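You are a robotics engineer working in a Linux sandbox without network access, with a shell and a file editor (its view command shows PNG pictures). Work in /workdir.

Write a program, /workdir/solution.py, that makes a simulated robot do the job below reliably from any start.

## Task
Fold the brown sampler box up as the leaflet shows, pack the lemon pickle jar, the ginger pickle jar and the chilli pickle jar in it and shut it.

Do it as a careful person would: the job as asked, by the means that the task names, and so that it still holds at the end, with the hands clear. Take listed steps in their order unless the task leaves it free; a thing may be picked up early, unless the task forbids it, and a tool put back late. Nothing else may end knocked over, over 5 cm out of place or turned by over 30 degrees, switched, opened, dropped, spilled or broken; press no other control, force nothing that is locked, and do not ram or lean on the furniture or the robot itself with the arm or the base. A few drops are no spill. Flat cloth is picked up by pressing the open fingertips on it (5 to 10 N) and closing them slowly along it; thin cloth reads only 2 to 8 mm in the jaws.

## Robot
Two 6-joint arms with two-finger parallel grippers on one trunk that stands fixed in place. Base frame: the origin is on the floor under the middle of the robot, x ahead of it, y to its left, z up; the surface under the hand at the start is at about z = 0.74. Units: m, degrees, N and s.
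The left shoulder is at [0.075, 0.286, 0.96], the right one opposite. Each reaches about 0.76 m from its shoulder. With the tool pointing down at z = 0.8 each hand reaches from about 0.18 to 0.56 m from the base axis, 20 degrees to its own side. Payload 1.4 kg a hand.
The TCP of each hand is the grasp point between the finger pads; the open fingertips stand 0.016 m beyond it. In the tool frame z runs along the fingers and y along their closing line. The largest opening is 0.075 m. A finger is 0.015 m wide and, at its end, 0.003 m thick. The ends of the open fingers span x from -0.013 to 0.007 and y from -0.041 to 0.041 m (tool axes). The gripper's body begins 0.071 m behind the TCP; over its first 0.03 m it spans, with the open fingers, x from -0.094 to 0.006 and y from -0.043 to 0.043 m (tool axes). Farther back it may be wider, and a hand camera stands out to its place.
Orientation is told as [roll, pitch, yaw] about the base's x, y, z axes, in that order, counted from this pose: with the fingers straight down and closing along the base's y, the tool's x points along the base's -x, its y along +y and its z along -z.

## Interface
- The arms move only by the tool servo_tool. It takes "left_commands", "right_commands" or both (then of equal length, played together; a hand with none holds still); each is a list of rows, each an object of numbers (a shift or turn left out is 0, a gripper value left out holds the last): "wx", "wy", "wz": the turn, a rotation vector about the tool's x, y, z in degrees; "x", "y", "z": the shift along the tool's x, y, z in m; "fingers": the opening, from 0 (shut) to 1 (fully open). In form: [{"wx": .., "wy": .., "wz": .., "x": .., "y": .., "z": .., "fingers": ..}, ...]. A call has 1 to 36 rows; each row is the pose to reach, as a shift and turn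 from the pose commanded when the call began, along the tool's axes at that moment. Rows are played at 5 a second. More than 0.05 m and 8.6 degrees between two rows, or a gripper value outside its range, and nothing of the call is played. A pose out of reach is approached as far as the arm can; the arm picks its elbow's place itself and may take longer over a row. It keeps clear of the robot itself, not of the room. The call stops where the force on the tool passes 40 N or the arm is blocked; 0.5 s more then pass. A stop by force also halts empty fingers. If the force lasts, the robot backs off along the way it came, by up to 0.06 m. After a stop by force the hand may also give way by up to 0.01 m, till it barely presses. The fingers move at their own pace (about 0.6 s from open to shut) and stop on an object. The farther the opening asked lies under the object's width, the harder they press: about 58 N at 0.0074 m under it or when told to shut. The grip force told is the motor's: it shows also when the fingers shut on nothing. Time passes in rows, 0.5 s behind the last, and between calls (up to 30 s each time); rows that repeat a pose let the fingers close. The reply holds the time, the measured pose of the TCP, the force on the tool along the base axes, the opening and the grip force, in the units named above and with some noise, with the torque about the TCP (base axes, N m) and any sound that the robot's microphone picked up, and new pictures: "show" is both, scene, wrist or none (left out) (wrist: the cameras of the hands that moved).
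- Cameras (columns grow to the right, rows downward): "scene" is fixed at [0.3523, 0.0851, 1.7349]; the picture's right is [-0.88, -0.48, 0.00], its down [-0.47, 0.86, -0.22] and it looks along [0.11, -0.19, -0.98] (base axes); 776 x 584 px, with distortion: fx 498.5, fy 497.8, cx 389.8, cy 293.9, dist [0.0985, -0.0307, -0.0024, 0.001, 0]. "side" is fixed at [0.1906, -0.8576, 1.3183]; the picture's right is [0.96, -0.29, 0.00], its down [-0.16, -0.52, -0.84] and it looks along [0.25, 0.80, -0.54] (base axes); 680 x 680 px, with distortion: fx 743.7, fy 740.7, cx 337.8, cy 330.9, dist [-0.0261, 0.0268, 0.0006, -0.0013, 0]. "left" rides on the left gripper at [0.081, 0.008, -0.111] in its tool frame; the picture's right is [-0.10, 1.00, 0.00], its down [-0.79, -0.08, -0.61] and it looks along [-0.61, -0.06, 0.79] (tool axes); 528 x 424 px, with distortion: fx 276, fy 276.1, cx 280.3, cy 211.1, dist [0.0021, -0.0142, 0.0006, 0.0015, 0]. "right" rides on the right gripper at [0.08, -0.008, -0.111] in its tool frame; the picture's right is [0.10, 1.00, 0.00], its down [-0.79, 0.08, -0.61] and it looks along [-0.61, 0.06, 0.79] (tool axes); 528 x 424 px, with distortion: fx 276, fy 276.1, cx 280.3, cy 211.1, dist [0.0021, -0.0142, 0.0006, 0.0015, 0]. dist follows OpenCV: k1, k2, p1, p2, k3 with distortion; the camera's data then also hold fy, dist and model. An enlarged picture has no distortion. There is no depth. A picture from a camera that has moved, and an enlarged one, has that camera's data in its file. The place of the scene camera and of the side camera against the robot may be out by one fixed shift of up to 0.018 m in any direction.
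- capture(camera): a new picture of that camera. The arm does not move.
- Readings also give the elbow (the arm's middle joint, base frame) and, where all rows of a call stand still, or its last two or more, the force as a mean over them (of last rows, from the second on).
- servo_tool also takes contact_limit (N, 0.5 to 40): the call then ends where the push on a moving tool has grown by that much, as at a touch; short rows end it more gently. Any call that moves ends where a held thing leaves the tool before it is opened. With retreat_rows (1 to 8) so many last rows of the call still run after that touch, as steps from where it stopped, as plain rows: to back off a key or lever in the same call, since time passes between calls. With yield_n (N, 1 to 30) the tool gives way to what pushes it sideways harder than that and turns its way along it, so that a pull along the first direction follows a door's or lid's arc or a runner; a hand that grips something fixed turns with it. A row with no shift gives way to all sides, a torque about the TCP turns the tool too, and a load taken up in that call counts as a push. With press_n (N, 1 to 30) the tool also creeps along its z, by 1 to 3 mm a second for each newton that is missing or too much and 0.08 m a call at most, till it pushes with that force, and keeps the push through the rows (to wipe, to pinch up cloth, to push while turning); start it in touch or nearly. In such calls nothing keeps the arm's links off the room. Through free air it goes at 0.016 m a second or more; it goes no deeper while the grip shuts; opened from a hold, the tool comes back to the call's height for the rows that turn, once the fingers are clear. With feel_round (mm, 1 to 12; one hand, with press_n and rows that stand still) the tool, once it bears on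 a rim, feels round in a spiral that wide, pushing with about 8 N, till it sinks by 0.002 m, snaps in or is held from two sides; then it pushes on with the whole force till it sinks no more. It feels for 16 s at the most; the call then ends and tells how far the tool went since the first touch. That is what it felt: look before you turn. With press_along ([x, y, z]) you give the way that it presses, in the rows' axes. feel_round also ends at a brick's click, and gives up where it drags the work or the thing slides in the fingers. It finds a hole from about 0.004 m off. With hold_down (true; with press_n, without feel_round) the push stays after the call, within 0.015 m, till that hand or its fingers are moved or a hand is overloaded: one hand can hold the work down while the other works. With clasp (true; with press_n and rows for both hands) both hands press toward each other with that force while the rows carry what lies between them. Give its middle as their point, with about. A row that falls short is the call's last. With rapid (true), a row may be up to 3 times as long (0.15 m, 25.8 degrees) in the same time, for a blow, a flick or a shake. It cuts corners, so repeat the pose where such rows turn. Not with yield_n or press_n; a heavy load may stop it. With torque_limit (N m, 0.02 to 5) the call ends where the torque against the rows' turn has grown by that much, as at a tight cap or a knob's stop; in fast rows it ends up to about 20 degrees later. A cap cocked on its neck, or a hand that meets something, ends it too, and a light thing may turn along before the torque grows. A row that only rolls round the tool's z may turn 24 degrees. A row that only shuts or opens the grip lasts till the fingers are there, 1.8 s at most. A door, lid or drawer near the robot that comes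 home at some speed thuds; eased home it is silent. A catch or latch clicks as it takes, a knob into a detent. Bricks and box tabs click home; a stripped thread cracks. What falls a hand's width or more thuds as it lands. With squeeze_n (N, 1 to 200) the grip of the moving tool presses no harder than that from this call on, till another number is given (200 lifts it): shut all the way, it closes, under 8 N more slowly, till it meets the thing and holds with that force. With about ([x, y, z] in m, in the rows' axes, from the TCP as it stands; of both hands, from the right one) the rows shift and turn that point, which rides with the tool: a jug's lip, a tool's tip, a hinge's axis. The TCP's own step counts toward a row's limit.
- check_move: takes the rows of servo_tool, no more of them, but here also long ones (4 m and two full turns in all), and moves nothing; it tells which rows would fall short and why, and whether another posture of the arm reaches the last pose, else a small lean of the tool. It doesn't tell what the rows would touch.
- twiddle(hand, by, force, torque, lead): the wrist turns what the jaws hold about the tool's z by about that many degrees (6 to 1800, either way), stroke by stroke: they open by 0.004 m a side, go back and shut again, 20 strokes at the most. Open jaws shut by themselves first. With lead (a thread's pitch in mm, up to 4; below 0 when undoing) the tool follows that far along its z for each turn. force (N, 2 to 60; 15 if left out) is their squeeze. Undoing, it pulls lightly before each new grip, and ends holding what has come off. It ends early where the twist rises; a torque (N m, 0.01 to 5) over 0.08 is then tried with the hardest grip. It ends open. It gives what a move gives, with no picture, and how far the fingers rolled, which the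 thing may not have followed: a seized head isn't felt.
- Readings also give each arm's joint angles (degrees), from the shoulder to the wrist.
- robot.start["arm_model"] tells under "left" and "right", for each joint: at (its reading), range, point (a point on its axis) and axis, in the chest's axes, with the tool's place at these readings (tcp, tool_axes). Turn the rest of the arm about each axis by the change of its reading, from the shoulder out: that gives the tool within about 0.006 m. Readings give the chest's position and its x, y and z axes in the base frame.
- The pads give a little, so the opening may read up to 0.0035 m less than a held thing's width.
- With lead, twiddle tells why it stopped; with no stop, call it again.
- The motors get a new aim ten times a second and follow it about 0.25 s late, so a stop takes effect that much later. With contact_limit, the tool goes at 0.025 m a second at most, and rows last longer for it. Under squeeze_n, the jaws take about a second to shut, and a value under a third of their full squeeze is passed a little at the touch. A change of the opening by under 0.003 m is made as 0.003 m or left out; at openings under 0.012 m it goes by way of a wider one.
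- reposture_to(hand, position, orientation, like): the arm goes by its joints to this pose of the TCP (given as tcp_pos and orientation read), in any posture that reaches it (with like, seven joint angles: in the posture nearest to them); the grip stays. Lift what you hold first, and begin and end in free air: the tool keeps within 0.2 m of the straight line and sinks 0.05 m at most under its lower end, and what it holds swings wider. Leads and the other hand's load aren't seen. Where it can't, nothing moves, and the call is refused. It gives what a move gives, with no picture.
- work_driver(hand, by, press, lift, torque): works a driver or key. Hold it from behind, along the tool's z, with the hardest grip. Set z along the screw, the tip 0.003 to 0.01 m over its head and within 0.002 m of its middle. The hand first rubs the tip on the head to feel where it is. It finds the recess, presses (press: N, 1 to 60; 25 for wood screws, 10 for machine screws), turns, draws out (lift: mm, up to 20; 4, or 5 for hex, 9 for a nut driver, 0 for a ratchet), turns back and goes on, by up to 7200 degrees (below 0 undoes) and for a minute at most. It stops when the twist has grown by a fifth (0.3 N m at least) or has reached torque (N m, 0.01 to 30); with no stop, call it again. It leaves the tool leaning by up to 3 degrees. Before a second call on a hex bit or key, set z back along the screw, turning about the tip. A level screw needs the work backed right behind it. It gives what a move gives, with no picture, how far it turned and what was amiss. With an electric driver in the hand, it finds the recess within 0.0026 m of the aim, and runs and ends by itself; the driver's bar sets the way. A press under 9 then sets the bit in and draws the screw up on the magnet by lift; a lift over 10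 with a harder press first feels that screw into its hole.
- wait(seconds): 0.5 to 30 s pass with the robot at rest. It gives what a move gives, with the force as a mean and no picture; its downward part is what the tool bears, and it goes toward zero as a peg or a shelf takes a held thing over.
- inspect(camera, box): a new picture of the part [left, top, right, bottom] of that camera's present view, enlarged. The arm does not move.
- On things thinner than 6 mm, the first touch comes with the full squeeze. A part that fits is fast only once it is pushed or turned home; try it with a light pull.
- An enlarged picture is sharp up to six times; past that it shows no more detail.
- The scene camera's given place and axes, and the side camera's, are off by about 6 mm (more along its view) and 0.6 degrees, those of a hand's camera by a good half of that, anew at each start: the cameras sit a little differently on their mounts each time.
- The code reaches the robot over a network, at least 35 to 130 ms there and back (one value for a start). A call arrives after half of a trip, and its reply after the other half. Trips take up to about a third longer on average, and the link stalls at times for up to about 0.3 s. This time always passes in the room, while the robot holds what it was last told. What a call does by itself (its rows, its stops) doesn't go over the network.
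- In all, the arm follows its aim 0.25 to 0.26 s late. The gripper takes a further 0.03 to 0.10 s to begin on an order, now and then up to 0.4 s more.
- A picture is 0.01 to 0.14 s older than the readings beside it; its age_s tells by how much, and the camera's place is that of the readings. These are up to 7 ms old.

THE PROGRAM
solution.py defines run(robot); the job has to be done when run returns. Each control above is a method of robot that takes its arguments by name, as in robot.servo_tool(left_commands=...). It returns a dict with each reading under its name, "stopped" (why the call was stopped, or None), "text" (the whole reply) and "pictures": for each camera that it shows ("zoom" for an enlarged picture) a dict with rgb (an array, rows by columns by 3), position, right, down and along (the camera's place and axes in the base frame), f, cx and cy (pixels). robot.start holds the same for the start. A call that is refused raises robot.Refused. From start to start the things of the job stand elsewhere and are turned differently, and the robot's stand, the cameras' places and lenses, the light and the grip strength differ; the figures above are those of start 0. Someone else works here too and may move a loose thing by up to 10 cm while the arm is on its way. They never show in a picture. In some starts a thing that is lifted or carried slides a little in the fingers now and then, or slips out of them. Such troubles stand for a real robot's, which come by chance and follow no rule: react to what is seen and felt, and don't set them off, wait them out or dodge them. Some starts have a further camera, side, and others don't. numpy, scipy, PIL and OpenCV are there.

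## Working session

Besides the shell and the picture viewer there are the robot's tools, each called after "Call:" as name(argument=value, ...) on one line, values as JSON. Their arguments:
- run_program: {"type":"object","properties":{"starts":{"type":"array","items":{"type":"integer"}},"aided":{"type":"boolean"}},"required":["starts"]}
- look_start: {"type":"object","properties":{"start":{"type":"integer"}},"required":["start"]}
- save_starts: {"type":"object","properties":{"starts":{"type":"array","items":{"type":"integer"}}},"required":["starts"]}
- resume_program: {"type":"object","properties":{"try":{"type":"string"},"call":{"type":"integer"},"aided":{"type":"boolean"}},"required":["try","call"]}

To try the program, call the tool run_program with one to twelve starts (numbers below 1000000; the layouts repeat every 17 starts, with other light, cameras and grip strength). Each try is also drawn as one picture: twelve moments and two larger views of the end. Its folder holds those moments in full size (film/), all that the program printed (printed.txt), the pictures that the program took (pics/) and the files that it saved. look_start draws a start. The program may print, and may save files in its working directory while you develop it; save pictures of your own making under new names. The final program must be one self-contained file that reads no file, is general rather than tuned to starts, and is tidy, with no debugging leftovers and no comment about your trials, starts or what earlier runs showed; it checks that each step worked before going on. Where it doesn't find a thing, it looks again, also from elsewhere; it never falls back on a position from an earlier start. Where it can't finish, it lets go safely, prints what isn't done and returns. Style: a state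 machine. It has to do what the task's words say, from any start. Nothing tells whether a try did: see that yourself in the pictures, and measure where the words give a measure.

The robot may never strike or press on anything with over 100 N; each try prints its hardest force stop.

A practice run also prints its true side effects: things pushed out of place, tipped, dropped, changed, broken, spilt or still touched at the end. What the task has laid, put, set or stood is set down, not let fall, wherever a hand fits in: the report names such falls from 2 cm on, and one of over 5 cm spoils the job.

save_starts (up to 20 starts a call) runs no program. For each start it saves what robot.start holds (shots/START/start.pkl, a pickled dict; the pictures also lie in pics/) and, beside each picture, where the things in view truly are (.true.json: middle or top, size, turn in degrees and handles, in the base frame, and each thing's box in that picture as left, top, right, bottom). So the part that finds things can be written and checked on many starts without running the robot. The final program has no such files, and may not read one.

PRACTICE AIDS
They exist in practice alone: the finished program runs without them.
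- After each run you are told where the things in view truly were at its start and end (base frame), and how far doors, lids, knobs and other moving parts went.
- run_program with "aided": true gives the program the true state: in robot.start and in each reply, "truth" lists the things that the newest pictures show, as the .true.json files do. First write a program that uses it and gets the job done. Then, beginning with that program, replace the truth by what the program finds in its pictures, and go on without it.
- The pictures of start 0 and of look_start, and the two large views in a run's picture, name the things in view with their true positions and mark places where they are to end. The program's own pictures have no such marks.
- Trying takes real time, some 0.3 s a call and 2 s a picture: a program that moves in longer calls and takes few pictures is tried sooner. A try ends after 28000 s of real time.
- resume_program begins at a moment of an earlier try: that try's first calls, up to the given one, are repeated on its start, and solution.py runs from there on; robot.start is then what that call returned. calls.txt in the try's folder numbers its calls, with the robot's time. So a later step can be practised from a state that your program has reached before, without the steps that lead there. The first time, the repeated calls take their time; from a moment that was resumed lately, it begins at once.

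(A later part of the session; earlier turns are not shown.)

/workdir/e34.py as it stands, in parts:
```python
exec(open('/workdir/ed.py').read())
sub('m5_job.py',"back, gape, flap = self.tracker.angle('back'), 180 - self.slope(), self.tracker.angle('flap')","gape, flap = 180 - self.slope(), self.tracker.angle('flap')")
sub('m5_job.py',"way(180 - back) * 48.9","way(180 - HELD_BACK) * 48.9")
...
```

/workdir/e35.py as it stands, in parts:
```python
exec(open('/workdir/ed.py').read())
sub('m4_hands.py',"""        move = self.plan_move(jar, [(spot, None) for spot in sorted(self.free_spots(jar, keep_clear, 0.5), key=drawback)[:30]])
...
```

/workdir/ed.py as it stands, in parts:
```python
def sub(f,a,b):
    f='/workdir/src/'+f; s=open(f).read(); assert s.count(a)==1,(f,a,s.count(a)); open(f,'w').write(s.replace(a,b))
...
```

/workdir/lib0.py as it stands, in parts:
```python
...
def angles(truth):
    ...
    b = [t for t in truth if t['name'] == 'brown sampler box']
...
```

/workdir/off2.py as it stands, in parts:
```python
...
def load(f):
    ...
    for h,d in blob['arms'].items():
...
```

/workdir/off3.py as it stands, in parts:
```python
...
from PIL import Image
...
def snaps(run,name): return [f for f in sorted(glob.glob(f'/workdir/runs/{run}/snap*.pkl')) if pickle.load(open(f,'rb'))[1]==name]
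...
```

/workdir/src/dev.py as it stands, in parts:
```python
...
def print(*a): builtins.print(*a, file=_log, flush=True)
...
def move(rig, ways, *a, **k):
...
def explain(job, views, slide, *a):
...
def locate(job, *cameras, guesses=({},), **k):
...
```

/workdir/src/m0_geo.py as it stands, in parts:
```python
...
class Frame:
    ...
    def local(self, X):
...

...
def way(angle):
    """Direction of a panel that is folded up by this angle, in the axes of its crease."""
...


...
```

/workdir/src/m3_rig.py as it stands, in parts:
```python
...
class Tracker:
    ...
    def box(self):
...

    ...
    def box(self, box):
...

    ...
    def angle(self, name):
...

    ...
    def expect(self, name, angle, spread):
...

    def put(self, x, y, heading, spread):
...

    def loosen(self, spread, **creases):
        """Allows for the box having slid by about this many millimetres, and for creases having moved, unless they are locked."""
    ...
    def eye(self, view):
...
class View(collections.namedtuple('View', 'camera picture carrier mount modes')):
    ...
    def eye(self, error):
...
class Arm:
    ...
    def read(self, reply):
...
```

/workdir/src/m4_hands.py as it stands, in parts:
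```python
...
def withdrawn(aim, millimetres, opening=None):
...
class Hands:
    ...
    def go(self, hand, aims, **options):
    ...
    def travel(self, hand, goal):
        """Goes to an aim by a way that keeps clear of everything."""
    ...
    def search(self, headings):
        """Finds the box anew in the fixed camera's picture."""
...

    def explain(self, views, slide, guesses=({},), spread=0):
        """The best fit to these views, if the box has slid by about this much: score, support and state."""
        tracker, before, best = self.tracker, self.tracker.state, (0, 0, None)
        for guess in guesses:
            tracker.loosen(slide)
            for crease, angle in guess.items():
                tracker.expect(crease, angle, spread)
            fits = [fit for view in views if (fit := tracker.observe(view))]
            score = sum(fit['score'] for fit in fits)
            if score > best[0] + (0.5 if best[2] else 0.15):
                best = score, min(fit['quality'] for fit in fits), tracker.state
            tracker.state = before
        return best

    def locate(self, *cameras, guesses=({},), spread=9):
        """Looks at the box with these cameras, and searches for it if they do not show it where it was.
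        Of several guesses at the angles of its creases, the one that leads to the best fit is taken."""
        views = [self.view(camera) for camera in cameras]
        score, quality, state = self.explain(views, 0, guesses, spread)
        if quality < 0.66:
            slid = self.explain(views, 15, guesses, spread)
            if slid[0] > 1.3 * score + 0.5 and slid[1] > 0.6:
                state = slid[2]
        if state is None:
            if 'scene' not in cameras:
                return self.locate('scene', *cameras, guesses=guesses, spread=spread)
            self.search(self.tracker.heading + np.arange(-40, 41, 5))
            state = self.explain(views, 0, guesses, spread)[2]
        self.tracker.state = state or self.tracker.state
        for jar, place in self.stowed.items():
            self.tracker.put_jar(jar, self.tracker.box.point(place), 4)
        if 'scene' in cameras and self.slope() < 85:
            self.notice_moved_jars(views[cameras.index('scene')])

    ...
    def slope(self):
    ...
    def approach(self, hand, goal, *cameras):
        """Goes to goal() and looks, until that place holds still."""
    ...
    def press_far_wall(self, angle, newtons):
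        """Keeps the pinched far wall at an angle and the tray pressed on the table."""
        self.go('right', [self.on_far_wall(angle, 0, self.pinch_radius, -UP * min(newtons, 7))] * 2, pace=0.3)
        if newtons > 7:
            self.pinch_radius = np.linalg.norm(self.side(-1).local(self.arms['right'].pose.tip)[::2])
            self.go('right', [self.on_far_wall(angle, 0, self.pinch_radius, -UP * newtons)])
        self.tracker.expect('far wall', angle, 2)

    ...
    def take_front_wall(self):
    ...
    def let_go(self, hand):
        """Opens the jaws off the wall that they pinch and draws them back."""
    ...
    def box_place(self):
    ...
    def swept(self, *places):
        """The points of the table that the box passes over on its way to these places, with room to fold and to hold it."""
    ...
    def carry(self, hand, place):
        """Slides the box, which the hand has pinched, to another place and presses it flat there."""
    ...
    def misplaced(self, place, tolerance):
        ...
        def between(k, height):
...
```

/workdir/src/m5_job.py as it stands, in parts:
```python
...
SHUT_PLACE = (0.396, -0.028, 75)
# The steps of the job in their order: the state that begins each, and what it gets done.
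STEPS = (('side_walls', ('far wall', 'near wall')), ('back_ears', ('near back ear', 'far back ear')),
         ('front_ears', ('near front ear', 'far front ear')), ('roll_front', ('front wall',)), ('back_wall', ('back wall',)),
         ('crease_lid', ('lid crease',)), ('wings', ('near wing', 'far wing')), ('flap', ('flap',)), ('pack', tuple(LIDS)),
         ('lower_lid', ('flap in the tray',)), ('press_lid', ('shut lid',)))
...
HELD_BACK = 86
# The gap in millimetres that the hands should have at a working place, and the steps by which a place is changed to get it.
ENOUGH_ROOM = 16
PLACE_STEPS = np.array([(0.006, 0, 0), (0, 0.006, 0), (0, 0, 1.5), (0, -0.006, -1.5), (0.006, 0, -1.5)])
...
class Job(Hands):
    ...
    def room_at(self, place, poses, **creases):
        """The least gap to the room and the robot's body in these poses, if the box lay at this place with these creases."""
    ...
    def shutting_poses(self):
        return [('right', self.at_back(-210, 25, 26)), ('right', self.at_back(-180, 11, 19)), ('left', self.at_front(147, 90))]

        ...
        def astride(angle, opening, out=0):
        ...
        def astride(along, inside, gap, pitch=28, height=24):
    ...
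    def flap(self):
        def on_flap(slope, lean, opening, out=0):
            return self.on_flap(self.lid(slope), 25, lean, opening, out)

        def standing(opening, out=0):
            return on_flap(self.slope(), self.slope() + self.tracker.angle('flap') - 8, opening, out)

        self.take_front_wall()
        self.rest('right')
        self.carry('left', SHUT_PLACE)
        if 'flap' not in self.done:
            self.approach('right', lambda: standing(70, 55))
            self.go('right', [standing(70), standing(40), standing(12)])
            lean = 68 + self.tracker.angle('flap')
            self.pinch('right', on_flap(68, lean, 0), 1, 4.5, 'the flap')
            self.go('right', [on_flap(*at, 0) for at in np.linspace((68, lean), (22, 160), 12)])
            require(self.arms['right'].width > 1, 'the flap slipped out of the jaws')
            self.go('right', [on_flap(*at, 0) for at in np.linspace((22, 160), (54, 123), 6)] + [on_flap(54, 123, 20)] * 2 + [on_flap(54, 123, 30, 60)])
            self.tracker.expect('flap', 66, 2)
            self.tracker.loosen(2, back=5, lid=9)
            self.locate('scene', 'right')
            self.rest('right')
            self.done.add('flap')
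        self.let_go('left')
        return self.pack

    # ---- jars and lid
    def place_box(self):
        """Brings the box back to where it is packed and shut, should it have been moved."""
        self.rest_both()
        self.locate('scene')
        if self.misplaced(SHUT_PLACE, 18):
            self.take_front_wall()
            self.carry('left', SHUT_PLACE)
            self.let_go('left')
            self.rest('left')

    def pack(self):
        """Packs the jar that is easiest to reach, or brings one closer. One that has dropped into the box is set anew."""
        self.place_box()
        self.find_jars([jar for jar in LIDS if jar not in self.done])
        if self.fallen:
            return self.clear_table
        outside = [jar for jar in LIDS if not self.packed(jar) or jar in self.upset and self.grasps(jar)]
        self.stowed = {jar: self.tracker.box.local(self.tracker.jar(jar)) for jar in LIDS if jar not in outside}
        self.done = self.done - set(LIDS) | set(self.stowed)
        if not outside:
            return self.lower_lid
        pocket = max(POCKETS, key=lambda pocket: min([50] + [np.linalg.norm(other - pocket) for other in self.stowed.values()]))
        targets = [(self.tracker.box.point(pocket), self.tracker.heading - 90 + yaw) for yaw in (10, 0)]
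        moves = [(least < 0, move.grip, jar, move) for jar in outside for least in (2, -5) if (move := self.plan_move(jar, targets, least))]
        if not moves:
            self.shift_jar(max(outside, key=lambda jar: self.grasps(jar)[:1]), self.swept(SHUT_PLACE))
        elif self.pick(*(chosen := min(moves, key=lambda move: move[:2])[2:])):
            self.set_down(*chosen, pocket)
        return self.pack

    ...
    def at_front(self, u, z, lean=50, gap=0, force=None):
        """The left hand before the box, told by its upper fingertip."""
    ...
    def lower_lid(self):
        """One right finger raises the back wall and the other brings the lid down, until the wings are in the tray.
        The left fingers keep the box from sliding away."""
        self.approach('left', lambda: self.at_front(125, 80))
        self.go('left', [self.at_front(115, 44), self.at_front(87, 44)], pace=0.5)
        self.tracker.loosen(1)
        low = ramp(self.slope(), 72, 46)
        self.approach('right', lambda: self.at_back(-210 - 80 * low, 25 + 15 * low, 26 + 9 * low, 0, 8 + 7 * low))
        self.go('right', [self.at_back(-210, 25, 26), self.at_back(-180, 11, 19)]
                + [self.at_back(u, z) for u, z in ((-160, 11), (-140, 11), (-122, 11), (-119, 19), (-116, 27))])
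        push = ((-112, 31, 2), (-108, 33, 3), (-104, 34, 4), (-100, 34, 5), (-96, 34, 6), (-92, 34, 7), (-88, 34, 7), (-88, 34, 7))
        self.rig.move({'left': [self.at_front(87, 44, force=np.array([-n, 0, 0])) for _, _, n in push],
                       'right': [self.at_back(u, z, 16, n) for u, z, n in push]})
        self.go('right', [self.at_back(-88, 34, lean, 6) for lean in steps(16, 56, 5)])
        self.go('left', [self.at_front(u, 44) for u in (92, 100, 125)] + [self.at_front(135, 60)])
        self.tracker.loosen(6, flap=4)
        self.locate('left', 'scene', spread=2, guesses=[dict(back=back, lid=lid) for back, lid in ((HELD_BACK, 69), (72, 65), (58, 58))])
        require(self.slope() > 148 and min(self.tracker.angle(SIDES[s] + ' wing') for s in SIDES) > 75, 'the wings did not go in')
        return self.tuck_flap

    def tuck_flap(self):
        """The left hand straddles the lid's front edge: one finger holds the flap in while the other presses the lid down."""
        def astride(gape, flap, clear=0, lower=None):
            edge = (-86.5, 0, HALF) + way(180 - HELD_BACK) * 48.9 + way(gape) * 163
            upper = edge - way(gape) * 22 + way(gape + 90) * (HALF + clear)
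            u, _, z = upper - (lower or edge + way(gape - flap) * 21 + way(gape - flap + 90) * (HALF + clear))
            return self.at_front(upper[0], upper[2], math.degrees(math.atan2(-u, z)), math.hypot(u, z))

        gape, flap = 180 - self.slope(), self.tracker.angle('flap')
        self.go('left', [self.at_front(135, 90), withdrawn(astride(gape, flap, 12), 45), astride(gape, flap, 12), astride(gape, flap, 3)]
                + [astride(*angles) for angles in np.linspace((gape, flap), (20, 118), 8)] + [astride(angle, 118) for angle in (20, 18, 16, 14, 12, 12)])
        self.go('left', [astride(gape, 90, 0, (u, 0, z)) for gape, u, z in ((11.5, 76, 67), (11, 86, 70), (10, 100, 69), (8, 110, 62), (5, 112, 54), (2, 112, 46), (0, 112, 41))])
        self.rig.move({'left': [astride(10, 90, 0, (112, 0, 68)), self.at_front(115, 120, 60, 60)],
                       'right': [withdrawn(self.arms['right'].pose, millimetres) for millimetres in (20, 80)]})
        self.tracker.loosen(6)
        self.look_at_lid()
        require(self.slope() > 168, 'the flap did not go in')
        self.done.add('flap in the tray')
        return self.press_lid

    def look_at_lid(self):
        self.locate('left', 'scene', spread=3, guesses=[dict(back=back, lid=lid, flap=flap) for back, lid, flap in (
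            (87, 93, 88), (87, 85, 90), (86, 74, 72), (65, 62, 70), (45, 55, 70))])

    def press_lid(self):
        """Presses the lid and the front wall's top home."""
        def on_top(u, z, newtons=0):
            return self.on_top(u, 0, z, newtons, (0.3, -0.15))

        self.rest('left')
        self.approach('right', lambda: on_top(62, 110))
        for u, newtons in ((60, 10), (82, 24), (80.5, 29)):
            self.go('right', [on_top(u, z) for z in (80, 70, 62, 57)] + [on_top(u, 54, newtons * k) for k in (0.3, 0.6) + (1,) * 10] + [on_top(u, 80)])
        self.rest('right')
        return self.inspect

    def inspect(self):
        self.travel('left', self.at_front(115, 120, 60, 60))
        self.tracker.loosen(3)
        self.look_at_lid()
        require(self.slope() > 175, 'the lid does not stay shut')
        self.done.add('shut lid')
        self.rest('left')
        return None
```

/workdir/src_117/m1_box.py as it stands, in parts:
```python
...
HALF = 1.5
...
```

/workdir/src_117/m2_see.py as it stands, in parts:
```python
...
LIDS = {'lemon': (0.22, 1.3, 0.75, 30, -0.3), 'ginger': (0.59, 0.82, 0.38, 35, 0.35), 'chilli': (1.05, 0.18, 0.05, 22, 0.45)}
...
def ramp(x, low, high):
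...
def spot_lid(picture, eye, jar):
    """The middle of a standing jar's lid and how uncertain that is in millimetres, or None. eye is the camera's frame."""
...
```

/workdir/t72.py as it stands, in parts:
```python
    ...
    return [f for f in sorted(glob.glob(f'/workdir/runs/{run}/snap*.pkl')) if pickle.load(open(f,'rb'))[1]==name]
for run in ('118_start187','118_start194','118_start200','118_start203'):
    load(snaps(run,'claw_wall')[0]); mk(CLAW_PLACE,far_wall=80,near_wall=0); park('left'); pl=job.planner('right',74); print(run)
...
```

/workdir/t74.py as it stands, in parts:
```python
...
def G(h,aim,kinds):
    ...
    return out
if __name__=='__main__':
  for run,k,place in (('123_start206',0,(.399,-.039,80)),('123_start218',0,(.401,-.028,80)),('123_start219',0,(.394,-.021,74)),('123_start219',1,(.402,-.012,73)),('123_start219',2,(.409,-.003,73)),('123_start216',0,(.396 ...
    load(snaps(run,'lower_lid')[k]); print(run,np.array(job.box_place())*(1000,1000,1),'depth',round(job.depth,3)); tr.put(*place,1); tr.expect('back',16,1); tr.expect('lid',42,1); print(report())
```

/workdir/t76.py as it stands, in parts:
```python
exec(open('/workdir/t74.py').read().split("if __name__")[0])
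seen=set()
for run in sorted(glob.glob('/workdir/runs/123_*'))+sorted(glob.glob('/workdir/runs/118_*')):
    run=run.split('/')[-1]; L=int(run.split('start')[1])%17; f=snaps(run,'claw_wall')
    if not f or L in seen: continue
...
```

```bash
cd /workdir && cat > t77.py <<'EOF'
exec(open('/workdir/t74.py').read().split("if __name__")[0])
for run in ('118_start193','123_start219','118_start194'):
    load(snaps(run,'claw_wall')[0]); tr.put(*SHUT_PLACE,1); tr.expect('back',86,1); tr.expect('lid',69,1); s=job
    for k,v in (('near wall',89),('far wall',89),('front',89.5),('top',77),('inner',102),('flap',55),('near wing',90),('far wing',90)): tr.expect(k,v,1)
    print(run,[(a,G('left',s.at_front(*a),('wall','card'))) for a in ((125,80),(120,80,56),(115,44),(125,44),(122,44,55),(122,44,60),(135,60),(130,60,58),(130,60,62),(147,90),(142,90,60),(142,90,65),(127,120,60,60),(127,120,66,60))])
EOF
python3 t77.py; cat t70.py; sed -n 260,500p src/m4_hands.py
```

```text
118_start193 [((125, 80), '5/31'), ((120, 80, 56), '26/26'), ((115, 44), '16/23'), ((125, 44), '6/33'), ((122, 44, 55), '22/29'), ((122, 44, 60), '36/29'), ((135, 60), '-5/38'), ((130, 60, 58), '22/38'), ((130, 60, 62), '33/37'), ((147, 90), '-18/38'), ((142, 90, 60), '14/38'), ((142, 90, 65), '29/38'), ((127, 120, 60, 60), '3/37'), ((127, 120, 66, 60), '19/36')]
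123_start219 [((125, 80), '22/31'), ((120, 80, 56), '43/26'), ((115, 44), '33/23'), ((125, 44), '22/33'), ((122, 44, 55), '38/29'), ((122, 44, 60), '52/29'), ((135, 60), '11/38'), ((130, 60, 58), '38/38'), ((130, 60, 62), '50/37'), ((147, 90), '-2/38'), ((142, 90, 60), '31/38'), ((142, 90, 65), '46/38'), ((127, 120, 60, 60), '19/37'), ((127, 120, 66, 60), '35/36')]
118_start194 [((125, 80), '23/31'), ((120, 80, 56), '44/26'), ((115, 44), '34/23'), ((125, 44), '23/33'), ((122, 44, 55), '39/29'), ((122, 44, 60), '54/29'), ((135, 60), '12/38'), ((130, 60, 58), '39/38'), ((130, 60, 62), '51/38'), ((147, 90), '-1/38'), ((142, 90, 60), '32/38'), ((142, 90, 65), '47/38'), ((127, 120, 60, 60), '20/37'), ((127, 120, 66, 60), '37/36')]
exec(open('off2.py').read())
import time
lay=pickle.load(open('lay.pkl','rb')); leaf=pickle.load(open('leaf.pkl','rb'))
out=[]
def set_down(jar,move,pocket=None):
    out.append('%s>%s%d%s'%(jar[0],move.hand[0],move.grip[0],'P' if pocket else (move.place[:2]*1000).round().astype(int))); tr.put_jar(jar,move.place,1)
job.set_down=set_down; job.pick=lambda *a:True; job.rest_both=lambda:None; job.place_box=lambda:None
def find(w): job.depth=max([job.depth]+[tr.jar(j)[:2].sum()+.035 for j in w])
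job.find_jars=find
def nudge(jar): out.append('NUDGE'+jar[0]); tr.put_jar(jar,tr.jar(jar)+(-.02,-.05,0),1)
job.nudge_jar=nudge
for i in map(int,sys.argv[1:]):
    t=time.time(); L=lay[i]; out.clear()
    for n in NAMES[1:]: tr.expect(n,0,1)
    mk(L['box']); job.found=set(LIDS); job.done=set(); job.tried=[]; job.stowed={}; job.depth=.7; tr.leaflet=leaf[i]
    for n in LIDS: tr.put_jar(n,np.array(L['jars'][n]),1)
    try:
        k=0
        while job.clear_table()==job.clear_table and k<6: k+=1
        mk(SHUT_PLACE,front=90,top=77,inner=102,near_wall=89,far_wall=89,near_front_ear=90,far_front_ear=90,near_back_ear=90,far_back_ear=90,back=15,lid=42,flap=68,near_wing=92,far_wing=92)
        job.done={p for _,ps in STEPS[:8] for p in ps}; out.append('|'); k=0
        while job.pack()==job.pack and k<9: k+=1
    except Trouble as e: out.append('TROUBLE '+str(e))
    print(i,'d%.2f'%job.depth,*out,'%.0fs'%(time.time()-t),flush=True)

    def see_jars(self, camera, early=False):
        """Tells the jars that a camera shows. Those that may have been upset are also looked for on their sides."""
        view = self.rig.view(camera)
        (self.tracker.calibrate if early else self.tracker.observe)(view)
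        for jar in self.upset - set(self.fallen):
            self.sight_fallen(view, jar)
        seen = {jar for jar in LIDS if jar in self.fallen or self.tracker.sight(view, jar)}
        self.found |= seen
        return seen

    def look_out(self, hand, place):
        """Brings the hand's camera to where it has this place in view, and tells the jars that it sees."""
        def viewpoint(height):
            back = max(distance - 0.57, 0.01, (height + 0.03) * math.tan((pitch + 12) * RAD) - 0.11)
            return Aim(place + rot(UP, azimuth) @ (-back, 0, height), facing(azimuth, pitch), 75)

        azimuth, distance, planner = self.arms[hand].radial(place), self.arms[hand].distance(place), self.planner(hand, 75)
        pitch = np.clip((distance - 0.38) * 160, 10, 30)
        self.travel(hand, max(map(viewpoint, (0.11, 0.15, 0.19, 0.23)), key=lambda aim: min(planner.rate([aim], ignore=('arm', 'elbow')), 18)))
        return self.see_jars(hand)

    def find_jars(self, wanted):
        """Looks for jars with the fixed camera, and then with the hands: first where they were last seen."""
        missing = set(wanted) - self.see_jars('scene')
        last_seen = [(min(HANDS, key=lambda hand: self.arms[hand].distance(place)), *place[:2])
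                     for place in map(self.tracker.jar, sorted(missing & self.found))]
        for hand, x, y in last_seen + LOOKOUTS:
            if missing:
                missing -= self.look_out(hand, np.array([x, y, TABLE]))
                self.rest(hand)
        self.upset |= missing
        require(not missing, 'not to be seen: the jar of ' + ' and '.join(sorted(missing)))
        self.depth = max([self.depth] + [self.tracker.jar(jar)[:2].sum() + 0.035 for jar in wanted])

    def jar_aim(self, hand, place, grip, swing, opening=68):
        """The fingertips astride a jar; the flatter the hand, the higher, so that its camera clears the table."""
        (c, s), azimuth = cs(grip[0]), self.arms[hand].radial(place) + swing
        height = np.clip(23 + 90 * s - 138 * c, 11, 34)
        return Aim(place + rot(UP, azimuth) @ (grip[1], 0, height) / 1000, facing(azimuth, grip[0]), opening)

    def grasps(self, jar):
        """Ways to take a jar, the best first: merit, hand, grip and swing."""
        place, options = self.tracker.jar(jar), []
        for hand in HANDS:
            planner = self.planner(hand, 68, jar)
            for (rank, grip), swing in itertools.product(enumerate(GRIPS), (0, 25, -25)):
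                aim = self.jar_aim(hand, place, grip, swing)
                room = planner.rate([self.above(aim), aim], ignore=('table', 'arm'))
                if room > -5:
                    options.append((min(room, 12) - 2.2 * rank - 0.1 * abs(swing) + 3 * (hand == 'left'), hand, grip, swing))
        return sorted(options, reverse=True)

    @staticmethod
    def above(aim):
        return raised(withdrawn(aim, 30), 55 - 30 * -aim.R[2, 2])

    def plan_move(self, jar, targets, least=0):
        """The best way to bring a jar to one of the targets (places, with the hand's azimuth there or None)."""
        for _, hand, grip, swing in self.grasps(jar):
            planner = self.planner(hand, 56, jar)
            for place, azimuth in targets:
                if self.arms[hand].distance(place) < 0.51 + grip[0] / 250:
                    for to in (0, 25, -25) if azimuth is None else (azimuth - self.arms[hand].radial(place),):
                        aim = self.jar_aim(hand, place, grip, to)
                        if planner.rate([aim, raised(aim, 66)], ignore=('table', 'arm')) > least:
                            return Move(hand, grip, swing, place, to)
        return None

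    def look_at_jar(self, hand, jar):
        """Looks at a jar with the hand that is to move it; tells whether it stands where it was seen before."""
        place = self.tracker.jar(jar)
        self.rest(HANDS[1 - HANDS.index(hand)])
        if jar not in self.look_out(hand, place):
            self.rest(hand)
            self.find_jars([jar])
            return False
        return np.linalg.norm(self.tracker.jar(jar) - place) < 0.02 and jar not in self.fallen

    def pick(self, jar, move):
        """Grips a jar as planned; tells whether it did, which it does not if the jar turns out to stand elsewhere."""
        hand = move.hand
        if not self.look_at_jar(hand, jar):
            return False
        place = self.tracker.jar(jar)
        above = self.above(self.jar_aim(hand, place, move.grip, move.swing, 75))
        self.travel(hand, above)
        self.tracker.put_jar(jar, place, 10)
        if jar not in self.see_jars(hand) and self.look_at_jar(hand, jar):
            self.travel(hand, above)
        if np.linalg.norm(self.tracker.jar(jar) - place) > 0.02 or jar in self.fallen:
            return False
        self.grip_jar(hand, jar, self.jar_aim(hand, self.tracker.jar(jar), move.grip, move.swing))
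        return True

    def grip_jar(self, hand, jar, aim):
        self.upset.add(jar)
        self.picked = aim.tip, aim.R
        self.go(hand, [self.above(aim), withdrawn(aim, 15), aim], pace=0.5)
        self.pinch(hand, aim, 38, 47, f'the {jar} jar')

    def release_jar(self, hand, jar, aim, place, lid_azimuth=None):
        """Lowers a jar until it stands, or lies with its lid facing this way, lets it go and looks at it."""
        self.go(hand, [raised(aim, z) for z in (12, 5, 1, -1, -1)], pace=0.6, holding=True)
        require(self.arms[hand].width > 38, f'the {jar} jar slipped out of the jaws')
        self.tracker.put_jar(jar, place, 4)
        if lid_azimuth is not None:
            self.fallen[jar] = lid_azimuth
        aim = aim._replace(opening=54)
        self.go(hand, [aim] * 3 + [raised(aim, 25), raised(withdrawn(aim, 15), 70)])
        self.see_jars(hand)
        self.upset -= {jar} - set(self.fallen)

    def set_down(self, jar, move, pocket=None):
        """Carries a gripped jar upright, no higher than it must, and stands it at the planned place or in a pocket of the box."""
        def between(k, height):
            swing = move.swing + (move.last_swing - move.swing) * k
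            return raised(self.jar_aim(hand, begin + (move.place - begin) * k, move.grip, swing, 0), height)

        hand, begin, shares = move.hand, self.tracker.jar(jar), np.linspace(0, 1, 15)
        planner, aims, height = self.planner(hand, 46, jar, 0.024), [], 15
        for k, then in zip(shares, shares[1:]):
            height = next((h for h in (15, 54) if h >= height and planner.rate([between(then, h)], ignore=('table', 'wall', 'elbow')) > 11), 68)
            aims += [between(k, height)]
        self.go(hand, aims + [between(1, height)], pace=0.5, holding=True)
        if pocket:
            self.tracker.loosen(1)
            self.locate('scene', hand)
            move = move._replace(place=self.tracker.box.point(pocket))
            self.go(hand, [between(1, height)] * 2, pace=0.6, holding=True)
        self.release_jar(hand, jar, between(1, 0), move.place)

    def plan_righting(self, jar, lid_azimuth):
        """Plans to turn a fallen jar so nearly upright that it stands, or else to lay it where that can be done.
        Gives the hand, its aims from the grip to the release, the jar's place there, and its lid's azimuth if it still lies."""
        def holding(hand, x, y, swing, pitch, height=22):
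            R = facing(self.arms[hand].radial(np.array([x, y, 0])) + swing, pitch)
            return Aim(np.array([x, y, TABLE + height / 1000]) + R[:, 2] * 0.008, R, 0)

        @functools.cache
        def fits(hand, *at):
            return planners[hand].rate([holding(hand, *at), self.above(holding(hand, *at))], ignore=('arm', 'elbow')) > -1

        def ways(hand, x, y, azimuth, pitch, last_pitch):
            swing = round((azimuth - self.arms[hand].radial(np.array([x, y, 0])) + 180) % 360 - 180)
            if fits(hand, x, y, swing, pitch):
                ends = ((*spot[:2], to, last_pitch) for spot in spots[hand] for to in (0, 30, -30, 60, -60, 90, -90, 115, -115))
                yield from (((x, y, swing, pitch), end) for end in itertools.islice((end for end in ends if fits(hand, *end)), 12))

        def turns(x, y, azimuth):
            for pitches, hand, flip in itertools.product(RIGHTING, HANDS, (0, 1)):
                c, s = cs(90 - pitches[1] + pitches[0])
                for first, last in ways(hand, x, y, azimuth + 180 * flip, pitches[flip], pitches[1 - flip]):
                    yield hand, (*first, 22), (*last, 20 * c + 22 * s), None

        def shifts(x, y, azimuth):
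            for pitch, hand, offset in itertools.product((25, 35, 45, 55), HANDS, (0, 180, 90, -90)):
                for first, last in ways(hand, x, y, azimuth + offset, pitch, pitch):
                    after = self.arms[hand].radial(np.r_[last[:2], 0]) + last[2] - offset
                    if any(turns(*last[:2], after)):
                        yield hand, (*first, 22), (*last, 22), after

        planners, lies = {hand: self.planner(hand, 62, jar) for hand in HANDS}, (*self.tracker.jar(jar)[:2], lid_azimuth)
        free = self.free_spots(jar, self.swept(self.box_place()), 0.3)
        spots = {hand: sorted(free, key=self.arms[hand].distance)[:24:3] for hand in HANDS}
        for hand, first, last, after in itertools.chain(itertools.islice(turns(*lies), 40), itertools.islice(shifts(*lies), 40)):
            course = [holding(hand, *at) for at in np.linspace(first, last, 12)]
            for height in (25, 75):
                aims = [raised(aim, height) for aim in course]
                if self.planner(hand, 46, jar, 0.03).rate(aims, ignore=('arm', 'elbow')) > 2:
                    return hand, [course[0], *aims, course[-1]], last[:2], after
        raise Trouble(f'there is no way to stand the {jar} jar up')

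    def stand_jar(self, jar):
        """Takes a fallen jar, turns it upright in the air and stands it on the table."""
        self.rest_both()
        self.sight_fallen(self.rig.view('scene', self.tracker.jar(jar), 0.12), jar)
        hand, (grip, *aims, last), place, after = self.plan_righting(jar, self.fallen.pop(jar))
        self.travel(hand, self.above(grip)._replace(opening=68))
        self.grip_jar(hand, jar, grip._replace(opening=68))
        self.go(hand, aims, pace=0.5, holding=True)
        self.release_jar(hand, jar, last, place, after)

    def nudging(self, hand, jar, beyond, pushed):
        """The shut fingers on their side, at arm's length, with their straight edge against a jar that they have pushed this far."""
        shoulder, place, side = self.arms[hand].chain.points[0], self.tracker.jar(jar), 1 if hand == 'right' else -1
        distance = self.arms[hand].distance(place)
        axes = rot(UP, self.arms[hand].radial(place) + side * (pushed - 28) / 1000 / distance / RAD)
        tip = np.r_[shoulder[:2], TABLE + 0.021] + axes[:, 0] * (distance + beyond / 1000)
        return Aim(tip, frame(axes @ way(-19), axes[:, 1] * side), 0)

    def nudge_jar(self, jar):
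        """Pushes a jar that is too far off for a grip sideways, towards the other arm."""
        ways = []
        for hand in HANDS:
            self.look_at_jar(hand, jar)
        for hand, beyond, far in itertools.product(HANDS, range(16, -5, -2), (60, 40, 25)):
            aims = [self.nudging(hand, jar, beyond, pushed) for pushed in (-18, 20, far)]
            room = self.planner(hand, 0, jar).rate(aims + [raised(aims[0], 45)], ignore=('table', 'arm', 'elbow'))
            if room > 0:
                ways.append((min(room, 15) / 2 + beyond + far / 10, hand, beyond, far))
        require(ways, f'the {jar} jar is out of reach')
        _, hand, beyond, far = max(ways)
        aims = [self.nudging(hand, jar, beyond, pushed) for pushed in [-18] * 2 + steps(-18, far, 4) + [far - 16] * 2]
        self.rest(HANDS[1 - HANDS.index(hand)])
        self.travel(hand, raised(aims[0], 45))
        self.upset.add(jar)
        self.go(hand, [raised(aims[0], 15)] + aims + [raised(aims[-1], 45)], pace=0.5)
        self.tracker.put_jar(jar, aims[-3].tip + aims[-3].R[:, 0] * 0.028, 15)

    def elbow_room(self, jar, place):
        return min(np.linalg.norm(place - self.tracker.jar(other)) for other in LIDS if other != jar)

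    def free_spots(self, jar, keep_clear, least_depth):
        """Places on the table within easy reach that keep clear of these points and of the other jars."""
        spots = [np.array([(a + b) / 2, (a - b) / 2, TABLE]) for a in np.arange(self.depth, least_depth, -0.02) for b in np.arange(0.33, 0.68, 0.02)]
        return [spot for spot in spots if keep_clear.query(spot[:2])[0] > 0.038 and self.elbow_room(jar, spot) > 0.052
                and min(arm.distance(spot) for arm in self.arms.values()) < 0.645]

    def shift_jar(self, jar, keep_clear):
        """Stands a jar at the nearest free spot that has not been tried before."""
        def drawback(spot):
            tried = any(np.linalg.norm(spot - other) < 0.035 for other in self.tried)
            return np.linalg.norm(spot - self.tracker.jar(jar)) + 8 * max(0.075 - self.elbow_room(jar, spot), 0) + 0.15 * tried

        if jar in self.fallen:
            return self.stand_jar(jar)
        if not self.grasps(jar):
            return self.nudge_jar(jar)
        targets = [(spot, None) for spot in sorted(self.free_spots(jar, keep_clear, 0.5), key=drawback)[:30]]
        move = self.plan_move(jar, targets, 8) or self.plan_move(jar, targets)
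        require(move, f'there is no way to move the {jar} jar')
        if self.pick(jar, move):
            self.tried.append(move.place)
            self.set_down(jar, move)
```

```bash
cd /workdir && cat > e1.py <<'EOF'
exec(open('/workdir/ed.py').read())
f='m5_job.py'
sub(f,"ENOUGH_ROOM = 16","ENOUGH_ROOM = 14")
sub(f,"('left', self.at_front(147, 90))]","('left', self.at_front(147, 90, 62))]")
sub(f,"        self.carry('left', SHUT_PLACE)\n        if 'flap' not in self.done:\n","        if 'flap' not in self.done:\n            self.carry('left', self.flap_place)\n")
sub(f,"""            self.done.add('flap')
        self.let_go('left')
""","""            self.done.add('flap')
        self.carry('left', self.shut_place)
        self.let_go('left')
""")
sub(f,"""        if self.misplaced(SHUT_PLACE, 18):
            self.take_front_wall()
            self.carry('left', SHUT_PLACE)
""","""        cramped = self.room_at(self.box_place(), self.shutting_poses) < 2
        if self.misplaced(self.shut_place, 6 if cramped else 18):
            self.take_front_wall()
            self.carry('left', self.shut_place)
""")
sub(f,"self.swept(SHUT_PLACE))","self.swept(self.shut_place))")
sub(f,"""        self.approach('left', lambda: self.at_front(125, 80))
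        self.go('left', [self.at_front(115, 44), self.at_front(87, 44)], pace=0.5)""","""        self.approach('left', lambda: self.at_front(125, 80, 58))
        self.go('left', [self.at_front(115, 44, 54), self.at_front(87, 44)], pace=0.5)""")
sub(f,"""[self.at_front(u, 44) for u in (92, 100, 125)] + [self.at_front(135, 60)])""","""[self.at_front(*at) for at in ((92, 44), (100, 44), (125, 44, 55), (135, 60, 60))])""")
sub(f,"""spread=2, guesses=[dict(back=back, lid=lid) for""","""spread=2, lead=1.5, guesses=[dict(back=back, lid=lid) for""")
between(f,"        def astride(gape, flap, clear=0, lower=None):","        self.tracker.loosen(6)\n        self.look_at_lid()",'''        def astride(gape, flap, clear=0, lower=None, newtons=0):
            edge = (-86.5, 0, HALF) + way(180 - HELD_BACK) * 48.9 + way(gape) * 163
            upper = edge - way(gape) * 22 + way(gape + 90) * (HALF + clear)
            u, _, z = upper - (lower or edge + way(gape - flap) * 21 + way(gape - flap + 90) * (HALF + clear))
            return self.at_front(upper[0], upper[2], math.degrees(math.atan2(-u, z)), math.hypot(u, z), np.array([-newtons, 0, 0]))

        gape, flap = 180 - self.slope(), self.tracker.angle('flap')
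        course = [*np.linspace((gape, flap), (20, 118), 8), *[(angle, 118) for angle in (20, 20, 20, 20, 18, 16, 14, 12, 12)]]
        self.go('left', [self.at_front(135, 90, 62), withdrawn(astride(gape, flap, 12), 45), astride(gape, flap, 12), astride(gape, flap, 3)]
                + [astride(*angles, newtons=3.5 * ramp(angles[1], 80, 118)) for angles in course])
        self.go('left', [astride(gape, 90, 0, (u, 0, z)) for gape, u, z in ((11.5, 76, 67), (11, 86, 70), (10, 100, 69), (8, 110, 62), (5, 112, 54), (2, 112, 46), (0, 112, 41))])
        self.rig.move({'left': [astride(10, 90, 0, (112, 0, 68)), self.before_lid()],
                       'right': [withdrawn(self.arms['right'].pose, millimetres) for millimetres in (20, 80)]})
''')
between(f,"    def look_at_lid(self):","    def press_lid(self):",'''    def before_lid(self):
        return self.at_front(112, 120, 63, 60)

    def jars_show(self, camera):
        """Tells whether a camera sees jars in the box. It takes two, since the print on the box's lid may pass for one."""
        view = self.view(camera)
        lids = [spot_lid(view.picture, self.tracker.eye(view), jar) for jar in LIDS]
        return sum(np.abs(self.tracker.box.local(seen[0])[:2]).max() < 85 for seen in lids if seen) > 1

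    def look_at_lid(self):
        """Sees how far the lid is open. The rim of an open tray looks much like a shut lid, but for the jars in it."""
        shapes = [(86, 74, 72), (86, 74, 50), (65, 62, 62), (45, 55, 62), (14, 45, 62)]
        if not (self.jars_show('scene') or self.jars_show('left')):
            shapes = [(87, 93, 88), (87, 85, 90)] + shapes[:-1]
        self.locate('left', 'scene', spread=3, guesses=[dict(back=back, lid=lid, flap=flap) for back, lid, flap in shapes])

''')
sub(f,"self.travel('left', self.at_front(115, 120, 60, 60))","self.travel('left', self.before_lid())")
f='m6_run.py'
sub(f,"self.travel('left', self.at_front(115, 120, 60, 60))","self.travel('left', self.before_lid())")
sub(f,"""                return self.press_lid
""","""                return self.press_lid
            if self.slope() < 135:
                self.place_box()
""")
f='m4_hands.py'
sub(f,"def explain(self, views, slide, guesses=({},), spread=0):","def explain(self, views, slide, guesses=({},), spread=0, lead=1):")
sub(f,"score = sum(fit['score'] for fit in fits)\n","score = sum(fit['score'] for fit in fits) * (lead if guess is guesses[0] else 1)\n")
between(f,"    def locate(self, *cameras","        self.tracker.state = state or",'''    def locate(self, *cameras, guesses=({},), spread=9, lead=1):
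        """Looks at the box with these cameras, and searches for it if they do not show it where it was.
        Of several guesses at the angles of its creases, the one that leads to the best fit is taken; the first may have a lead."""
        views = [self.view(camera) for camera in cameras]
        score, quality, state = self.explain(views, 0, guesses, spread, lead)
        if quality < 0.66:
            slid = self.explain(views, 15, guesses, spread, lead)
            if slid[0] > 1.3 * score + 0.5 and slid[1] > 0.6:
                state = slid[2]
        if state is None:
            if 'scene' not in cameras:
                return self.locate('scene', *cameras, guesses=guesses, spread=spread, lead=lead)
            self.search(self.tracker.heading + np.arange(-40, 41, 5))
            state = self.explain(views, 0, guesses, spread, lead)[2]
''')
EOF
cat ed.py; cp -r src src_bak125; python3 e1.py; cat src/dev.py; grep -n "def finger" -A14 src/m0_geo.py src/m1_box.py; grep -n "def aim" -A10 src/m0_geo.py src/m1_box.py
```

```text
def sub(f,a,b):
    f='/workdir/src/'+f; s=open(f).read(); assert s.count(a)==1,(f,a,s.count(a)); open(f,'w').write(s.replace(a,b))
def between(f,a,b,new):
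    f='/workdir/src/'+f; s=open(f).read(); assert s.count(a)==1,(f,a,s.count(a)); i=s.index(a); j=len(s) if b is None else s.index(b,i+1); open(f,'w').write(s[:i]+new+s[j:])


# ================================================================ development harness
import builtins, pickle, glob, os, time as _time, traceback, inspect as _ins
np.set_printoptions(precision=0, suppress=True, linewidth=200)
_log, _trace = open('log.txt', 'w'), open('trace.txt', 'w')
def print(*a): builtins.print(*a, file=_log, flush=True)
TRUE = {'front wall': 'front', 'wall top': 'top', 'inner wall': 'inner', 'back wall': 'back', 'lid': 'lid', 'lid flap': 'flap'}
for _a, _b in (('left', 'far'), ('right', 'near')):
    TRUE.update({_a + ' side': _b + ' wall', _a + ' front ear': _b + ' front ear', _a + ' back ear': _b + ' back ear', _a + ' lid wing': _b + ' wing'})
def short(n): return ''.join(w[0] for w in n.split()[:-1]).upper() + n.split()[-1][:3 if ' ' not in n else 2]
class Proxy:
    def __init__(s, robot): s.robot, s.start, s.n, s.last, s.truth, s.Refused = robot, robot.start, 0, robot.start, {}, robot.Refused
    def __getattr__(s, name):
        def call(**k):
            r = getattr(s.robot, name)(**k); s.n += 1
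            if 'time' in r: s.last = r
            if name in ('capture', 'inspect') and 'truth' in r: s.truth = {t['name']: t for t in r['truth']}
            odd = [l for l in r['text'].split('\n') if not l.startswith(('left_', 'right_', 'chest', 'time', 'head pan', 'left joints', 'right joints', 'stops so far'))]
            if name != 'servo_tool': odd = [l for l in odd if 'heard' in l or 'stopped' in l]
            if odd: print('   !', where(), ' | '.join(odd).replace('out of reach, approached as far as the arm can', 'OOR').replace('; the commanded pose is now the measured one', '').replace(' (the readings are from after the stop)', '')[:200])
            return r
        return call
def where():
    f = _ins.currentframe(); out = []
    while f:
        if hasattr(Job, f.f_code.co_name) and f.f_code.co_name not in ('go', 'look', 'locate', 'work', 'see_jars', 'explain', 'measure', 'look_at_lid'): out.append('%s:%d' % (f.f_code.co_name, f.f_lineno))
        f = f.f_back
    return out[0].split(':')[0] + '<' + out[1] if len(out) > 1 and hasattr(Hands, out[0].split(':')[0]) else out[0] if out else ''
class D: troubles = 0; job = None; k = 0; state = ''; quiet = False
def overlay(view, fit, text):
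    tr, p = D.job.tracker, view.picture; im = p.rgb[:, :, ::-1].copy(); eye = tr.eye(view)
    panel, flat = tr.outline.visible(tr.x[6:20], tr.box.local(eye.origin))[:2]; Rs, ts = unfold(tr.x[6:20])
    X = eye.local(tr.box.point(np.einsum('nij,nj->ni', Rs[panel], flat) + ts[panel])) / 1000
    for uv in np.clip(p.pixels(X[X[:, 2] > .03]), -99, 9999): cv2.circle(im, (int(uv[0] * 4), int(uv[1] * 4)), 4, (0, 255, 0) if fit else (0, 0, 255), -1, cv2.LINE_AA, 2)
    im = cv2.resize(im, (528, int(im.shape[0] * 528 / im.shape[1])), interpolation=cv2.INTER_AREA)[:424]
    cv2.putText(im, text, (3, 36), 0, .6, (0, 255, 255), 1, cv2.LINE_AA); cv2.imwrite('a%03d.png' % D.k, im); D.k += 1
def compare():
    tr, T = D.job.tracker, D.job.rig.robot.truth; out = ''
    for n, m in TRUE.items():
        t = T.get('brown sampler box ' + n)
        if t and (abs(t['now'] - D.seen.get(m, (0, 0))[0]) > 2 or abs(tr.angle(m) - t['now'] - D.seen.get(m, (0, 0))[1]) > 2.5):
            out += ' %s=%.0f%+.0f' % (short(m), t['now'], tr.angle(m) - t['now']); D.seen[m] = t['now'], tr.angle(m) - t['now']
    b = T.get('brown sampler box')
    if b:
        e = np.r_[(tr.x[:2] - b['centre'][:2]) * 1000, tr.heading - b['yaw'] + 90]; at = np.r_[np.array(b['centre'][:2]) * 1000, b['yaw'] - 90, b['tilt']]
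        if np.abs(at - D.seen.get('at', 0)).max() > 2.5: out += ' box(%.0f %.0f %.0f t%.0f)' % tuple(at); D.seen['at'] = at
        if np.abs(e - D.seen.get('e', 0)).max() > 2: out += ' err(%.0f %.0f %.1f)' % tuple(e); D.seen['e'] = e
    return out
D.seen = {}; Tracker.SOURCE['side'] = slice(20, 26)
_observe, _move = Tracker.observe, Rig.move
def observe(tr, view):
    fit = _observe(tr, view); text = where()
    if text.startswith('search') or D.quiet: return fit
    s = 'NONE' if fit is None else 's%.2f z%.0f' % (np.average(fit['support'], weights=fit['weight']), fit['surprise']); c = compare()
    if c or fit is None or fit['surprise'] > 20 or D.state in WATCH: print('  a%d %s %s %s%s' % (D.k, view.camera[0].upper(), text, s, c))
    overlay(view, fit, text); return fit
def move(rig, ways, *a, **k):
    try: _move(rig, ways, *a, **k)
    finally:
        B = rig.tracker.box
        for h in ways:
            arm = rig.arms[h]
            builtins.print('%d %s %s tip%s F%s |%.0f| w%.1f g%.0f' % (rig.robot.n, where(), h[0], B.local(arm.pose.tip), arm.force @ B.axes, np.linalg.norm(arm.force), arm.width, arm.grip), file=_trace, flush=True)
        if D.state in WATCH and not where().startswith('travel'):
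            B = rig.tracker.box
            for h in ways:
                arm = rig.arms[h]; extra = ''
                if WATCH[D.state]:
                    cam = WATCH[D.state] if WATCH[D.state] != 'hand' else h; extra = 'a%d' % D.k
                    x, P, post = rig.tracker.x.copy(), rig.tracker.P.copy(), dict(rig.tracker.posture)
                    overlay(rig.view(cam, None if cam == 'side' else B.point((-40, 0, 30)), .2), None, where()); extra += compare()
                    rig.tracker.x, rig.tracker.P, rig.tracker.posture = x, P, post
                print('    %s %s tip%s F%s w%.1f g%.0f %s' % (where(), h[0], B.local(arm.pose.tip), arm.force @ B.axes, arm.width, arm.grip, extra))
_locate, _explain = Hands.locate, Hands.explain
def explain(job, views, slide, *a):
    r = _explain(job, views, slide, *a); D.tried.append('%d:%.1f/%.2f' % (slide, *r[:2])); return r
def locate(job, *cameras, guesses=({},), **k):
    tr = job.tracker; views = {c: job.view(c) for c in cameras}; crease = list(guesses[0])
    if len(guesses) > 1 and 'ear' in ''.join(n for g in guesses for n in g):
        pickle.dump((tr.state, dict(tr.posture), set(tr.locked), [(v.camera, v.picture.__dict__, v.carrier.__dict__, v.mount, v.modes) for v in views.values()], guesses, k, job.rig.robot.truth), open('case%03d.pkl' % D.k, 'wb'))
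    job.view, D.quiet, D.tried, ok = (lambda c: views.get(c) or Hands.view(job, c)), True, [], None
    try: _locate(job, *cameras, guesses=guesses, **k); ok = True
    finally:
        D.quiet = False; job.__dict__.pop('view', 0); c = compare(); text = where()
        if c or len(D.tried) > 1 or crease or D.state in WATCH:
            print('  a%d %s %s %s%s%s' % (D.k, ''.join(c[0].upper() for c in cameras), text, ' '.join(D.tried), ''.join(' [%s %.0f]' % (short(n), tr.angle(n)) for n in crease), c))
        for v in views.values(): overlay(v, ok, text)
D.tried = []
Tracker.observe, Rig.move, Hands.locate, Hands.explain = observe, move, locate, explain
def run(robot):
    proxy = Proxy(robot)
    if robot.start['time'] > .5:
        num = os.getcwd().split('start')[-1]; best = None
        for f in sorted(glob.glob('/workdir/runs/*_start%s/snap*.pkl' % num)):
            n, state, last, blob = pickle.load(open(f, 'rb'))
            d = abs(last['time'] - robot.start['time']) * .002 + sum(np.linalg.norm(np.array(last[h + '_tcp_pos']) - robot.start[h + '_tcp_pos']) for h in HANDS)
            if state != 'exp' and (best is None or d <= best[0]): best = d, f, n, state, blob
        print('resumed', round(best[0], 4), best[1]); proxy.n, state = best[2:4]
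        job = Job.__new__(Job); job.rig = Rig.__new__(Rig); job.tracker = Tracker(); blob = pickle.loads(best[4])
        job.tipped = job.picked = None; job.stowed = {}; job.fallen = {}; job.upset = set(); job.tried = []; job.failures = collections.Counter(); job.__dict__.update(blob['job']); job.tracker.__dict__.update(blob['tracker']); job.rig.__dict__.update(blob['rig'])
        job.rig.robot, job.rig.tracker = proxy, job.tracker; job.arms = job.rig.arms = {}
        for h, d in blob['arms'].items():
            arm = job.arms[h] = Arm.__new__(Arm); arm.__dict__.update(d); arm.tracker = job.tracker
            arm.chain = Chain.__new__(Chain); arm.chain.__dict__.update(d['chain'])
            if not hasattr(arm, 'joints'): arm.read(robot.start); arm.stopped = True; arm.chain.limits = arm.chain.limits + np.array([1, -1]) * RAD; arm.chain.limits[2, 0] = Chain.ELBOW_STRAIGHT * RAD
        for arm in job.arms.values(): arm.chain.limits[2, 0] = Chain.ELBOW_STRAIGHT * RAD
        state = FROM or {'shut': 'lower_lid'}.get(state, state)
    else: job, state = Job(proxy), 'survey'
    D.job = job
    def wrapped(name):
        method = getattr(job, name)
        def state():
            D.state = name
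            blob = dict(job={k: v for k, v in job.__dict__.items() if k not in ('rig', 'tracker', 'arms') and not callable(v)},
                        tracker={k: v for k, v in job.tracker.__dict__.items() if k != 'outline'},
                        rig={k: v for k, v in job.rig.__dict__.items() if k not in ('robot', 'tracker', 'arms')},
                        arms={h: {k: (v.__dict__ if k == 'chain' else v) for k, v in a.__dict__.items() if k != 'tracker'} for h, a in job.arms.items()})
            pickle.dump((proxy.n, name, {k: v for k, v in proxy.last.items() if k != 'pictures'}, pickle.dumps(blob)), open('snap%03d.pkl' % proxy.n, 'wb'))
            print('== %s call %d t%.0f cpu%.0f' % (name, proxy.n, proxy.last['time'], _time.process_time()))
            if name == 'clear_table' and not D.seen.get('leaf'): D.seen['leaf'] = 1; print('   ! leaflet', job.tracker.leaflet and np.array(job.tracker.leaflet) * (1000, 1000, 1))
            if name == STOP: raise SystemExit
            try: return method()
            except Trouble as t:
                tb = [f for f in traceback.extract_tb(t.__traceback__) if hasattr(Job, f.name)]
                print('TROUBLE', t, [(f.name, f.lineno) for f in tb])
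                post = dict(job.tracker.posture), job.tracker.state
                for cam in ('scene', 'left', 'right'): overlay(job.rig.view(cam, job.tracker.box.point((0, 0, 30)), .3), None, 'TROUBLE')
                job.tracker.posture, job.tracker.state = post; print('  a%d-%d %s' % (D.k - 3, D.k - 1, compare())); D.troubles += 1
                if D.troubles > RECOVER * 3: raise SystemExit
                raise
        state.__name__ = name
        return state
    for name in STATES: setattr(job, name, wrapped(name))
    try: job.work(getattr(job, state))
    except SystemExit: pass
    except Exception: print(traceback.format_exc()[-900:])
    print('END call %d t%.0f cpu%.0f' % (proxy.n, proxy.last['time'], _time.process_time()))
STATES = 'survey clear_table pull_blank side_walls claw_wall pinch_wall bend_wall back_ears front_ears roll_front lock_front back_wall crease_lid wings flap pack lower_lid tuck_flap press_lid inspect recover'.split()
WATCH, STOP, FROM, RECOVER = {}, None, None, True
src/m0_geo.py:117:    def finger(self, tip, angle, gap, opening=None, pitch=0, force=None):
src/m0_geo.py-118-        """The same, told by the tip of the finger on the inside (gap > 0) or on the outside (gap < 0)."""
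src/m0_geo.py-119-        opening = abs(gap) if opening is None else opening
src/m0_geo.py-120-        return self.jaws(tip + way(angle - 90) * gap / 2, angle, opening, pitch, force, tip)
src/m0_geo.py-121-
src/m0_geo.py-122-
src/m0_geo.py-123-def lying(x, y, heading):
src/m0_geo.py-124-    """The frame of the box when it lies at this place."""
src/m0_geo.py-125-    return Frame([x, y, TABLE], rot(UP, heading))
src/m0_geo.py-126-
src/m0_geo.py-127-
src/m0_geo.py-128-class Chain:
src/m0_geo.py-129-    """Forward and inverse kinematics of one arm, from the robot's own arm model."""
src/m0_geo.py-130-    JOINTS = [0, 1, 3, 4, 5, 6]
src/m0_geo.py-131-    ELBOW_STRAIGHT, ELBOW_EASY = 17, 33
src/m0_geo.py:92:    def aim(self, tip, fingers, camera, opening=None, force=None, at=None):
src/m0_geo.py-93-        return Aim(self.point(tip), frame(self.axes @ fingers, self.axes @ camera), opening,
src/m0_geo.py-94-                   None if force is None else self.axes @ force, None if at is None else self.point(at))
src/m0_geo.py-95-
src/m0_geo.py-96-    def crease(self, point, outward, camera):
src/m0_geo.py-97-        return Crease(self.point(point), self.axes @ np.array([outward, camera, UP], float).T)
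src/m0_geo.py-98-
src/m0_geo.py-99-
src/m0_geo.py-100-def way(angle):
src/m0_geo.py-101-    """Direction of a panel that is folded up by this angle, in the axes of its crease."""
src/m0_geo.py-102-    c, s = cs(angle)
```

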